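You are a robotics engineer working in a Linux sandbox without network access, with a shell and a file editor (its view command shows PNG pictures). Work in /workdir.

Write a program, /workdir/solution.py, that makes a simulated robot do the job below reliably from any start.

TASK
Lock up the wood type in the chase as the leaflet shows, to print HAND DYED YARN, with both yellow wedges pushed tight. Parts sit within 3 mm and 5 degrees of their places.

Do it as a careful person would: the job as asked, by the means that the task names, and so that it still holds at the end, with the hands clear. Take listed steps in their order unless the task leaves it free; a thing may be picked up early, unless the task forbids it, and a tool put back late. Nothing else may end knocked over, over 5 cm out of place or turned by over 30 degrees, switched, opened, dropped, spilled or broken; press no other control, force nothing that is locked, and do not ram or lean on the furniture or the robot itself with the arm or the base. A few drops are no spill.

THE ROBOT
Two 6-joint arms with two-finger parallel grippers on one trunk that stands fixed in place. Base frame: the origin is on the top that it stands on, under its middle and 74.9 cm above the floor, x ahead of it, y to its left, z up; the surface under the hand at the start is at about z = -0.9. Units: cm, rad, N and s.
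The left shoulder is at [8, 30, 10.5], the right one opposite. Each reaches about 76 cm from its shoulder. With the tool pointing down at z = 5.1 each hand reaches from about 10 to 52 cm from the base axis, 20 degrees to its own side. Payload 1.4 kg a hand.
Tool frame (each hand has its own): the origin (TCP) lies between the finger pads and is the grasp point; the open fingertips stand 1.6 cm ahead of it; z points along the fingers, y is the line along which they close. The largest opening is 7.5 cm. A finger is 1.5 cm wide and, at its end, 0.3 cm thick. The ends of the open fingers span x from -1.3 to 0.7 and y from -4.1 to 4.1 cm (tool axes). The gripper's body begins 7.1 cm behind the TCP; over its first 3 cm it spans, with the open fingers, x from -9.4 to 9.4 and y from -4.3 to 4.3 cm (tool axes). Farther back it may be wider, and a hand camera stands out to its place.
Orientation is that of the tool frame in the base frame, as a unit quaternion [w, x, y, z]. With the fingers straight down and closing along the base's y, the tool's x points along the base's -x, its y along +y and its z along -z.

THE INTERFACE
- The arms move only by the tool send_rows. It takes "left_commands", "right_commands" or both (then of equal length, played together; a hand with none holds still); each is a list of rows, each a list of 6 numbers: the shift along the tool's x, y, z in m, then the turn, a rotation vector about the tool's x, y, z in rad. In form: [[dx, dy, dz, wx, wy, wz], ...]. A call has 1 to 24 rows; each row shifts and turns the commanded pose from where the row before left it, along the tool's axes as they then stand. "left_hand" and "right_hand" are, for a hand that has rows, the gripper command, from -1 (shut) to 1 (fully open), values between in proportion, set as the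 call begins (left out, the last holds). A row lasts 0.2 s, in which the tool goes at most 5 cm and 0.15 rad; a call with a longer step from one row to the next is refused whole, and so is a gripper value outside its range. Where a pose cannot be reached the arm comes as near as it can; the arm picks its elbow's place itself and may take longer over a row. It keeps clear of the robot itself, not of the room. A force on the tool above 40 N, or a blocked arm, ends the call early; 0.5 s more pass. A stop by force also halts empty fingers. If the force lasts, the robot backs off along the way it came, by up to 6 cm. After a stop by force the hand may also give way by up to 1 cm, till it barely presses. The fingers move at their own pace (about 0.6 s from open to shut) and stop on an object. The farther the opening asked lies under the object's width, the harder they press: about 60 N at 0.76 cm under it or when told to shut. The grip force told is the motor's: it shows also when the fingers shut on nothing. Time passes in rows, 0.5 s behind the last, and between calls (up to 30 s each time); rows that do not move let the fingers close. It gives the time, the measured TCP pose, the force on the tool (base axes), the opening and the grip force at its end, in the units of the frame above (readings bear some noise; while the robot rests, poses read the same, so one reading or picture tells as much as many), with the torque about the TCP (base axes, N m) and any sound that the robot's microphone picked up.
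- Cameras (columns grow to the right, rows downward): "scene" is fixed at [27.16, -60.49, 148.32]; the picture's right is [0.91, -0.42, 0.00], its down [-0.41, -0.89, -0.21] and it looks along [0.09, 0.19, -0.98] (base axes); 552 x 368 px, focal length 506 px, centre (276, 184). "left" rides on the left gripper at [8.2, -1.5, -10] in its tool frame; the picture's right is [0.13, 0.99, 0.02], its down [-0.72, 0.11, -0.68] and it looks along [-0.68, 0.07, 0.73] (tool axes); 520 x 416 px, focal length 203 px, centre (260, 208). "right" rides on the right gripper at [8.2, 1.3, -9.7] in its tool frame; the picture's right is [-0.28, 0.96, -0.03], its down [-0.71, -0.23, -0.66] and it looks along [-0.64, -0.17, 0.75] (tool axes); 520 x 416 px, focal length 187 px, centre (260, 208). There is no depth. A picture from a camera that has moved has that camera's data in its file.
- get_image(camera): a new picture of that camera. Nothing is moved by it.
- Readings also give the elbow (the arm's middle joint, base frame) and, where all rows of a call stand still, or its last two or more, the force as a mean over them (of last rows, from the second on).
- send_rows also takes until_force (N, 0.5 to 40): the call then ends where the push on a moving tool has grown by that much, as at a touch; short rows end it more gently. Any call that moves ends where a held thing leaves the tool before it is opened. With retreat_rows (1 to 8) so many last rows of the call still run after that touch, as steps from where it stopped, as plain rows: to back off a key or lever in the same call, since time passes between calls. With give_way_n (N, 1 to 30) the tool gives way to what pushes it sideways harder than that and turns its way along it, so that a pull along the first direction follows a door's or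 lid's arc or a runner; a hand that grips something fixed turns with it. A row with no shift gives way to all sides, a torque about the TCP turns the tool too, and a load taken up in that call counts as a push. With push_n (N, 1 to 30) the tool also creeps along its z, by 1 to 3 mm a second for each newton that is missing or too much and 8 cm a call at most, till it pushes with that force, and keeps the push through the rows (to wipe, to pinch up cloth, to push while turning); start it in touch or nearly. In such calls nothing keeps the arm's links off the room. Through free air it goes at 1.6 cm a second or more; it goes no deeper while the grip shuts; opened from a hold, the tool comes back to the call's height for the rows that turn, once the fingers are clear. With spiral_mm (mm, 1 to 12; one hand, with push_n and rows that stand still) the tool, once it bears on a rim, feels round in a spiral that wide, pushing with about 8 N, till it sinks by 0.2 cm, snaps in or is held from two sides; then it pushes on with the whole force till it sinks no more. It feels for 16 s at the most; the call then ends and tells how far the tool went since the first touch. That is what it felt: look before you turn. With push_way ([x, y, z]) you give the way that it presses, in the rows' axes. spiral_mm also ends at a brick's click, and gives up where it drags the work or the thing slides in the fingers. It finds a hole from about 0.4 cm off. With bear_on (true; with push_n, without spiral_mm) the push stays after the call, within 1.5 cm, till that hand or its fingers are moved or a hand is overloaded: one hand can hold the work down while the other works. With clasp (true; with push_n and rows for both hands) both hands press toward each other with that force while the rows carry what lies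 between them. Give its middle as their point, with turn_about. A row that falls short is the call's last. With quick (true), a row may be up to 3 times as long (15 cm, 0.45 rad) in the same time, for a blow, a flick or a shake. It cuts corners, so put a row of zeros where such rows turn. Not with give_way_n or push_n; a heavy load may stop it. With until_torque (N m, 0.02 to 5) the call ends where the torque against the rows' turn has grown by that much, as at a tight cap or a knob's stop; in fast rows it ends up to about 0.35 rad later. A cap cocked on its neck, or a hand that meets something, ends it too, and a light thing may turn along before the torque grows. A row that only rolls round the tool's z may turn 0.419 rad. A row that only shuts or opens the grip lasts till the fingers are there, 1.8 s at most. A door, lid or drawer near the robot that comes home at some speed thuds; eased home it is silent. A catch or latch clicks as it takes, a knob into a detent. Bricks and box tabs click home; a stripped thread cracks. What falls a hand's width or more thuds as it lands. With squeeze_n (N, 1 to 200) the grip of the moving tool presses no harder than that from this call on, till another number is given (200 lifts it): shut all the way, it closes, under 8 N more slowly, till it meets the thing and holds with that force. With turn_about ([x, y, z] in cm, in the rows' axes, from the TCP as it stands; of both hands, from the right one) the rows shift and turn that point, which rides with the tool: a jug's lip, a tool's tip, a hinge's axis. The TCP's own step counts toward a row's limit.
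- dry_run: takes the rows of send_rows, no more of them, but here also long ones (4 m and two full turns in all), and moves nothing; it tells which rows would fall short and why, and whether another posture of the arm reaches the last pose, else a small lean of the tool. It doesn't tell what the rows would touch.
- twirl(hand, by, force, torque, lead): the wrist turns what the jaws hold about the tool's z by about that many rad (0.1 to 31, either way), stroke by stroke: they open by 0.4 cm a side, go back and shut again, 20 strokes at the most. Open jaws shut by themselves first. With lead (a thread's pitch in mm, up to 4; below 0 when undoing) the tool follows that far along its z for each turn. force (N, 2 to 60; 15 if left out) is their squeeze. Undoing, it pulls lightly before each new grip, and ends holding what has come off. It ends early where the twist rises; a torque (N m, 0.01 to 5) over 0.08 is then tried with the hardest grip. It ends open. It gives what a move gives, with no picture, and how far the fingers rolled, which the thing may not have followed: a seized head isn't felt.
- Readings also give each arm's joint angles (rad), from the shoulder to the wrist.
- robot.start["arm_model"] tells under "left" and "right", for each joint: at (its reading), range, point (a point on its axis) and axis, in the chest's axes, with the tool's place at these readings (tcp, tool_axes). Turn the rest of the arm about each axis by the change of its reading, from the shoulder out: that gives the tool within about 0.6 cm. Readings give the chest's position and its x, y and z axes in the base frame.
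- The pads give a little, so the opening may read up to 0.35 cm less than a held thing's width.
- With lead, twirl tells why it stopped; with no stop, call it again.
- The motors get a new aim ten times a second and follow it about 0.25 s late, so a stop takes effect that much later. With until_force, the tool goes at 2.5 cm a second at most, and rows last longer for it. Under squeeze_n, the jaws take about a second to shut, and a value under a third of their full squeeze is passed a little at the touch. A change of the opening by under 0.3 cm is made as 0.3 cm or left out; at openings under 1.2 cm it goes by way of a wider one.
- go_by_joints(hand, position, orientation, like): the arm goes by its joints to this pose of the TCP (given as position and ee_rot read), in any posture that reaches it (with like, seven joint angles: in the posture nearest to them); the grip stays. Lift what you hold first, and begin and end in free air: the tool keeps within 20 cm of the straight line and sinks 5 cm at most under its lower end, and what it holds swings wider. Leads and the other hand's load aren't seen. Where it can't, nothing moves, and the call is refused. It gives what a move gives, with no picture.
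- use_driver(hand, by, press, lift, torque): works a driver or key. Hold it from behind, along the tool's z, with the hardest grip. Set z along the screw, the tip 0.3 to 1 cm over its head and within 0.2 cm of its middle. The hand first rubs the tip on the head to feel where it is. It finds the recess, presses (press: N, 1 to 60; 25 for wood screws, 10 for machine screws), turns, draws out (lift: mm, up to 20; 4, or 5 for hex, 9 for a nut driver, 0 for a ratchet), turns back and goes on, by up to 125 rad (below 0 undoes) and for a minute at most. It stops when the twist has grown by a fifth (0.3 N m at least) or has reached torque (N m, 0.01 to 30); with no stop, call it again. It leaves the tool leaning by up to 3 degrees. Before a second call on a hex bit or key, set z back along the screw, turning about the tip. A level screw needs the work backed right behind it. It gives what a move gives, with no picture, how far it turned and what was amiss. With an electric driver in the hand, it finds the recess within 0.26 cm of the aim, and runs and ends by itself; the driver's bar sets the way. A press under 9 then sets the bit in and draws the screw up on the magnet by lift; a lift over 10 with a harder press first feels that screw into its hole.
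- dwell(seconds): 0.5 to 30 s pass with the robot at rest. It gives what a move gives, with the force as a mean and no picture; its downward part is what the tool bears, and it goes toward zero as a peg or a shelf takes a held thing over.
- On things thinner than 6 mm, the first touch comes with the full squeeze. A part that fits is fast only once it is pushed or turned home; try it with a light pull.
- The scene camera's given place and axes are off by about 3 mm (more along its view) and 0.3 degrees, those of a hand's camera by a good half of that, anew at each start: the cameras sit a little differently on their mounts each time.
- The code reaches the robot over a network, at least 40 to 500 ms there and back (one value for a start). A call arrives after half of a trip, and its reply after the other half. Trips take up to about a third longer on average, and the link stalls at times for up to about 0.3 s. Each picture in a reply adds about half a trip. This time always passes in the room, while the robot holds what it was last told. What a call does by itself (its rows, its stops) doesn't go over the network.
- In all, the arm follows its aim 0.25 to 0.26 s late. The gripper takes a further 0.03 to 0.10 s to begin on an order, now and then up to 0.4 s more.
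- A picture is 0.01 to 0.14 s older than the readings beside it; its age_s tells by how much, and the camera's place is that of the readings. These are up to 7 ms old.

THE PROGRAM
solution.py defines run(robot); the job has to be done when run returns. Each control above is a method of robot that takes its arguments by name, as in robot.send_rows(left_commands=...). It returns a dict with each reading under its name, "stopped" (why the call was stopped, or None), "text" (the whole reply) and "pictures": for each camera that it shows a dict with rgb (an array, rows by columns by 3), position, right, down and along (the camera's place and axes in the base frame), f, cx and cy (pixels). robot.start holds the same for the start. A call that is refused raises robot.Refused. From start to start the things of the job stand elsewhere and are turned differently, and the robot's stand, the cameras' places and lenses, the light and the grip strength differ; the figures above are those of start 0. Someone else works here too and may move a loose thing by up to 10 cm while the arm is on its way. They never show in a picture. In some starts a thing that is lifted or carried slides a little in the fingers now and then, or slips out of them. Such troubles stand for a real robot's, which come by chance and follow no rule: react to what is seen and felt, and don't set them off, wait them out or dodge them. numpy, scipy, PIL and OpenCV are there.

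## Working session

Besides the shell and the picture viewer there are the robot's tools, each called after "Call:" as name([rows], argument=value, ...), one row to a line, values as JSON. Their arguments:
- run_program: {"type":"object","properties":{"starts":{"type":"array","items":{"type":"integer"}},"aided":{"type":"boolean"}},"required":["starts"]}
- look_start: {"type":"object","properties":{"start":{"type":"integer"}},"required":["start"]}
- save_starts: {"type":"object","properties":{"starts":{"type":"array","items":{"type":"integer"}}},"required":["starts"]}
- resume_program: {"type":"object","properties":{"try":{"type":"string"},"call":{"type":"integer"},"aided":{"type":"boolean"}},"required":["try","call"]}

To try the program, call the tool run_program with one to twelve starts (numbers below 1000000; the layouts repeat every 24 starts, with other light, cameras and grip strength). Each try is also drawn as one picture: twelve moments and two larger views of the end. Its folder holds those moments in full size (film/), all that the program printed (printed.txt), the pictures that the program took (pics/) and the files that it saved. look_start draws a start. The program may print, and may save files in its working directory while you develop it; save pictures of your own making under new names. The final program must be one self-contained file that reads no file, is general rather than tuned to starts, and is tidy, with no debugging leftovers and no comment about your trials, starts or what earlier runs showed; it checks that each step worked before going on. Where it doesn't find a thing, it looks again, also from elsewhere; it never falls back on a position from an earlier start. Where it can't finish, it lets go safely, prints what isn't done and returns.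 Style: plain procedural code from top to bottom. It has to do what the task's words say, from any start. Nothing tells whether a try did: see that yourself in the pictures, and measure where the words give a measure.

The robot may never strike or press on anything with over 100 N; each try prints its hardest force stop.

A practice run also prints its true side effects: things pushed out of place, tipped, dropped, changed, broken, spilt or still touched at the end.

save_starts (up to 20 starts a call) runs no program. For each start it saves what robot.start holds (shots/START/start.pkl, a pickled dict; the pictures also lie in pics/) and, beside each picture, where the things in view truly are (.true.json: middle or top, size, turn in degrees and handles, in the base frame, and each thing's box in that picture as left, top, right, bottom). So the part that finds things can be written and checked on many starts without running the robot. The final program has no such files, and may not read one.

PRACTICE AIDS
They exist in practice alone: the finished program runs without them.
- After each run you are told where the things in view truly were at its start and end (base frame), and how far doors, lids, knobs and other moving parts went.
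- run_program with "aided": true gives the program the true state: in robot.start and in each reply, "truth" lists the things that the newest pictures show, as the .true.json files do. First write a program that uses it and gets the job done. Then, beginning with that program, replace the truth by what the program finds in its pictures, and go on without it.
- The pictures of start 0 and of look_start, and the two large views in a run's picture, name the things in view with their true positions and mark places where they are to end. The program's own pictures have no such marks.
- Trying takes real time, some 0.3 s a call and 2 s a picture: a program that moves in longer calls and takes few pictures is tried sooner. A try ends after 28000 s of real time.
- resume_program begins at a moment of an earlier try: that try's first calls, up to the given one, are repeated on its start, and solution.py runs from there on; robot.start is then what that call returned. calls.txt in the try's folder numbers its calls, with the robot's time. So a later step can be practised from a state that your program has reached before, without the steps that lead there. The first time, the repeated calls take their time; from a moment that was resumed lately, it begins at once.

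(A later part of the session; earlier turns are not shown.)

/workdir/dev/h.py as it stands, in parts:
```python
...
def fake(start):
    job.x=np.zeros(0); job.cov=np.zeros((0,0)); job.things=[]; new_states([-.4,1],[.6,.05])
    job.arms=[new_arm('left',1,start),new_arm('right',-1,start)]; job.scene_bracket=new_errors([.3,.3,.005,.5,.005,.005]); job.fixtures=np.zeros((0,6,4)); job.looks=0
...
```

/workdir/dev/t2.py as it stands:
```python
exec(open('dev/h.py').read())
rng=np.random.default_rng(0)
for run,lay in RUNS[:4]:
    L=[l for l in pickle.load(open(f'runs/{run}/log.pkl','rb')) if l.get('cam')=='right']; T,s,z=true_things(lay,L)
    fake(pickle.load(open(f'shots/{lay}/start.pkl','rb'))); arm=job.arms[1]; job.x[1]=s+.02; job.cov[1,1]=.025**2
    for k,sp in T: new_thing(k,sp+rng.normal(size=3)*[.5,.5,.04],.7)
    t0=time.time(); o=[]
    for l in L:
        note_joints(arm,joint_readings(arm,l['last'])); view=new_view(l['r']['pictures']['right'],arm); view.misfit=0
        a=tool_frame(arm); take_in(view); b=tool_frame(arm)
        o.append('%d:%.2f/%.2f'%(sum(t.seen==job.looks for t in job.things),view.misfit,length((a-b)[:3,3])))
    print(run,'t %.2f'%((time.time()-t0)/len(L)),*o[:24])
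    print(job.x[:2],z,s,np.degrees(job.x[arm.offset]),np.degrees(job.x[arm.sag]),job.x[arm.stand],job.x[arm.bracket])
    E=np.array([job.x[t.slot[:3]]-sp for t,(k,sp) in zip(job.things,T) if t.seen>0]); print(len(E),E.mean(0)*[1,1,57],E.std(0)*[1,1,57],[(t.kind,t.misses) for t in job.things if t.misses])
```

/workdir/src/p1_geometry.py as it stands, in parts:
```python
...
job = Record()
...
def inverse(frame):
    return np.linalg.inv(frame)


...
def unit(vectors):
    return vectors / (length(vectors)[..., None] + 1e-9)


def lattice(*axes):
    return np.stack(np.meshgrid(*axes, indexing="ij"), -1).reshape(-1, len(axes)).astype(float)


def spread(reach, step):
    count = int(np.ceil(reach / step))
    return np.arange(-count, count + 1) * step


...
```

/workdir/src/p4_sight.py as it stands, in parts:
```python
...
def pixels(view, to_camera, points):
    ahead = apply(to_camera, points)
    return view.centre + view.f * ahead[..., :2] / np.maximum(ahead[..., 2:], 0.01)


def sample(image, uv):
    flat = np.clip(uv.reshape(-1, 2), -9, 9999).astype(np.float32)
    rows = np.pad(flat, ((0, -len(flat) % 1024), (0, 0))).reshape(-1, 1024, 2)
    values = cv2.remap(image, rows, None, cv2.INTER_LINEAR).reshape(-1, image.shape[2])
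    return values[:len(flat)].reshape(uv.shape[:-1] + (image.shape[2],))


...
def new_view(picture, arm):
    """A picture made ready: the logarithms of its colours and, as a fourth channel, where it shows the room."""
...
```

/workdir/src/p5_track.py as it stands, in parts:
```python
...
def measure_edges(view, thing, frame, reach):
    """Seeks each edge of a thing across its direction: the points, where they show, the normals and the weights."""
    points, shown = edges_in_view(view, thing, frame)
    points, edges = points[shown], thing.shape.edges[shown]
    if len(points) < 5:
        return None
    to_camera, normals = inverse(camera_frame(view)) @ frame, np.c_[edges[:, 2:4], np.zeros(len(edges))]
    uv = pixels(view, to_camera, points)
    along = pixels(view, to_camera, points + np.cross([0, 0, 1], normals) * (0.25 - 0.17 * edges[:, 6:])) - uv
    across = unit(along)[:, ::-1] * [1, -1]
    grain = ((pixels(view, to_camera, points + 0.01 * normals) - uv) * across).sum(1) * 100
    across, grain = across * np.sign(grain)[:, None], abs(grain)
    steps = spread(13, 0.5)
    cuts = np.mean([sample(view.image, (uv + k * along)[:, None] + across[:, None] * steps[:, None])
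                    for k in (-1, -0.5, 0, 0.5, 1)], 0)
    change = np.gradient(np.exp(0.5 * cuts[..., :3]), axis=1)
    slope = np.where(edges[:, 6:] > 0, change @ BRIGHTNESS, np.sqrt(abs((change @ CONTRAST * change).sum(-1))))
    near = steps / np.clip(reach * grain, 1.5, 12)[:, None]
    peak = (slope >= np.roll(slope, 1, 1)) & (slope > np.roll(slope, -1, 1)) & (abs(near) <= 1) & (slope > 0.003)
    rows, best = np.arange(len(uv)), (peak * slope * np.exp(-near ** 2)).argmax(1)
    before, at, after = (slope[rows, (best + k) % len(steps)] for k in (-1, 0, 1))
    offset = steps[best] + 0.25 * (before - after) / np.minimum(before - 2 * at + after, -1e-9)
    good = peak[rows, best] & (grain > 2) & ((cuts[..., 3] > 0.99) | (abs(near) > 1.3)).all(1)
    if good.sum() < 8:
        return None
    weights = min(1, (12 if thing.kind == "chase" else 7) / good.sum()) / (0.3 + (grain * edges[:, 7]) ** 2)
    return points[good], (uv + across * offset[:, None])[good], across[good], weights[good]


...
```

View /workdir/v/a.png

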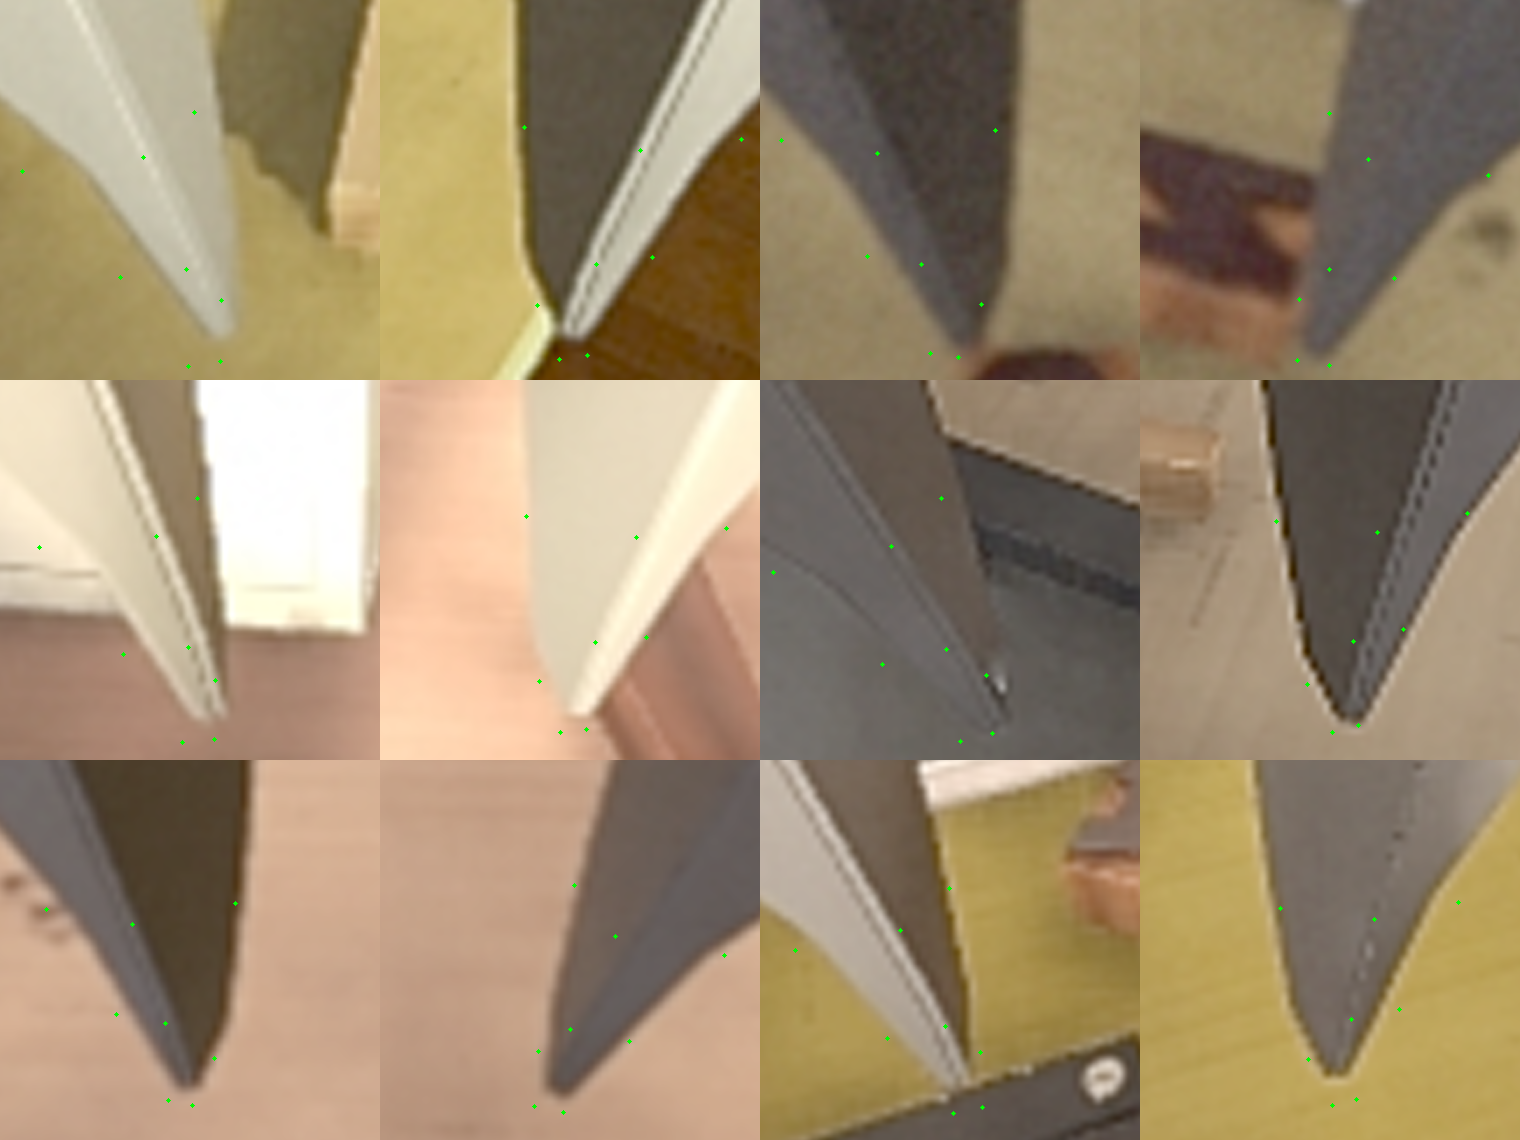

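```bash
cd /workdir && sed -i 's/edges\[:, 6:\]/edges[:, 6:7]/g' src/p5_track.py && python dev/t2.py
cat > dev/t5.py <<'E'
exec(open('dev/h.py').read())
from scipy.optimize import minimize
V=[]
for s in range(60):
    st=pickle.load(open(f'shots/{s}/start.pkl','rb')); fake(st)
    for arm in job.arms:
        view=new_view(st['pictures'][arm.name],arm)
        dx, dy = (cv2.Scharr(view.image[..., :3], -1, *order, scale=1 / 32) for order in ((1, 0), (0, 1)))
        xx, xy, yy = (np.einsum("ijk,ijk->ij", a @ CONTRAST, b) for a, b in ((dx, dx), (dx, dy), (dy, dy)))
        e=xx+yy; view.field=np.dstack([xx-yy,2*xy])/(.5*(e+cv2.dilate(e,np.ones((3,3))))+.015**2)[...,None]; view.image=None; V.append(view)
def lines(g):
    xa,ya,xb,yb,xc,xd,za,zc=g
    return np.array([[(xa,ya,za),(xb,yb,-.9)],[(xa,0,za),(xb,0,-.9)],[(xc,0,zc),(xd,0,-1)],[(xa,0,za),(xc,0,zc)],[(xa,0,za),(xa,ya,za)]])
def score(view,g,D):
    Ls=lines(g)+[0,view.arm.gap/2,0]; Ls=np.concatenate([Ls,Ls*[1,-1,1]]); tc=inverse(view.arm.mount)
    e=pixels(view,tc,Ls.reshape(-1,3)).reshape(-1,2,2); d=unit(e[:,1]-e[:,0]); n=-(d[:,0]+1j*d[:,1])**2
    P=Ls[:,:1]+(Ls[:,1:]-Ls[:,:1])*np.linspace(.15,.85,6)[:,None]
    f=sample(view.field,pixels(view,tc,(P.reshape(-1,3)+D[:,None]).reshape(-1,3))).reshape(len(D),10,6,2).mean(2)
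    return (f[...,0]*n.real+f[...,1]*n.imag)@np.tile([1,.3,1,.6,.6],2)/7
g=np.array([.45,.25,.7,.65,-.45,-2,1.6,1.6]); D0=lattice(*[spread(.55,.08)]*3)
for it in range(4):
    Ds=[];Sc=[]
    for v in V:
        D=D0
        for k in(.04,.02,0):
            sc=score(v,g,D)-.25*(D**2).sum(1); b=D[sc.argmax()]; D=b+lattice(*[[-k,0,k]]*3)
        Ds.append(b); Sc.append(sc.max())
    Ds=np.array(Ds); m=np.median(Ds,0); print(g,m,Ds.std(0),np.percentile(Sc,[5,50,95]))
    g[[0,2,4,5]]+=m[0]; g[6:]+=m[2]; Ds-=m*[1,0,1]
    g=minimize(lambda g:-sum(score(v,g,d[None])[0] for v,d in zip(V,Ds)),g,method='Powell',options=dict(maxfev=250,direc=np.eye(8)*.05,xtol=.02)).x
print(g,np.corrcoef(Ds.T))
E
python dev/t5.py
```

```text
008_start24 t 0.09 6:0.26/0.50 3:0.24/0.36 2:0.26/0.14 3:0.34/0.13 3:0.17/0.20 4:0.29/0.11 4:0.33/0.06 5:0.14/0.07 5:0.29/0.13 0:0.00/0.00 2:0.23/0.09 3:0.31/0.11 4:0.21/0.07 5:0.26/0.09 2:0.29/0.09 4:0.23/0.12 1:0.28/0.05 4:0.24/0.10 3:0.25/0.04 3:0.25/0.07 5:0.38/0.10 5:0.27/0.15 3:0.39/0.08 4:0.31/0.12
[-0.63  1.  ] -0.8837156765070875 0.9981123171307219 [ 0.06  0.49 -0.04 -2.49  0.6   0.47] [-0.05  0.27  0.    0.32 -0.58 -0.03] [-1.07 -0.11  0.    0.1  -0.   -0.01] [-0.06  0.16 -0.   -0.27 -0.   -0.  ]
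15 [0.02 0.06 0.28] [0.09 0.09 0.46] []
008_start5 t 0.08 6:0.43/0.51 5:0.33/0.31 5:0.33/0.16 2:0.41/0.15 3:0.38/0.06 5:0.28/0.17 5:0.28/0.07 4:0.25/0.25 4:0.43/0.20 2:0.25/0.05 2:0.36/0.10 4:0.30/0.05 2:0.67/0.11 2:0.21/0.14 3:0.25/0.07 1:0.48/0.11 3:0.26/0.13 2:0.25/0.05 2:0.26/0.12 2:0.32/0.06 3:0.33/0.08 4:0.24/0.02 4:0.40/0.08 1:0.24/0.20
[-0.59  0.97] -0.7686515096836279 0.9815950920245399 [ 0.07  0.48  0.21 -1.56  0.97  0.69] [-0.    0.24  0.01  0.22 -0.38 -0.04] [-0.67 -0.26  0.    0.08 -0.   -0.01] [ 0.08 -0.09  0.   -0.3  -0.    0.  ]
16 [-0.17 -0.03  0.37] [0.11 0.11 0.73] []
008_start17 t 0.11 3:0.32/0.61 7:0.53/0.51 2:0.30/0.69 0:0.00/0.00 3:0.47/0.28 2:0.30/0.15 3:0.65/0.37 2:0.36/0.18 1:0.46/0.17 1:0.27/0.27 2:0.21/0.10 3:0.36/0.12 2:0.26/0.10 3:0.33/0.27 4:0.26/0.23 5:0.35/0.17 4:0.61/0.08 1:0.24/0.14 4:0.44/0.10 2:0.41/0.05 4:0.40/0.07 4:0.55/0.17 3:0.19/0.11 5:0.27/0.14
[-0.6   0.97] -0.8087324996067328 0.9650778669183576 [ 0.31 -0.03 -0.01 -0.1  -1.37  2.27] [-0.05  0.23  0.02  0.44 -0.42 -0.04] [-0.3   0.42  0.    0.09  0.   -0.01] [ 0.    0.01 -0.   -0.41 -0.   -0.  ]
16 [-0.21  0.11 -0.01] [0.28 0.21 0.49] []
005_start13 t 0.08 2:0.28/0.53 1:0.11/0.17 2:0.35/0.48 3:0.25/0.54 3:0.27/0.14 4:0.34/0.32 1:0.72/0.12 4:0.47/0.17 2:0.90/0.21 1:0.34/0.08 2:0.51/0.12 1:0.82/0.19 2:0.33/0.16 4:0.40/0.12 3:0.47/0.09 1:0.54/0.09 5:0.25/0.17 3:0.43/0.06 4:0.30/0.11 4:0.42/0.14 3:0.35/0.07 2:0.35/0.03 1:0.43/0.09 2:0.42/0.12
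[-0.55  1.09] -0.513012230611924 1.0783388390750355 [ 0.14 -0.02 -0.18 -2.48 -0.66  1.04] [-0.03  0.36  0.06  0.04  0.   -0.02] [-1.01 -0.03  0.    0.07  0.01 -0.  ] [-0.01  0.02  0.   -0.05  0.    0.  ]
14 [ 0.13 -0.06 -0.04] [0.15 0.11 0.58] []
[ 0.45  0.25  0.7   0.65 -0.45 -2.    1.6   1.6 ] [ 0.04 -0.04 -0.01] [0.13 0.12 0.14] [0.56 0.65 0.73]
[ 0.6   0.25  0.61  0.67 -0.56 -2.51  1.46  1.46] [ 0.   -0.04  0.01] [0.14 0.12 0.16] [0.68 0.77 0.83]
[ 0.61  0.25  0.61  0.68 -0.56 -2.51  1.46  1.48] [ 0.   -0.04 -0.02] [0.14 0.12 0.16] [0.68 0.77 0.83]
[ 0.61  0.24  0.6   0.68 -0.56 -2.49  1.44  1.46] [ 0.   -0.04  0.02] [0.14 0.12 0.16] [0.68 0.78 0.84]
[ 0.62  0.24  0.6   0.68 -0.55 -2.5   1.46  1.49] [[ 1.    0.01 -0.52]
 [ 0.01  1.    0.01]
 [-0.52  0.01  1.  ]]
```

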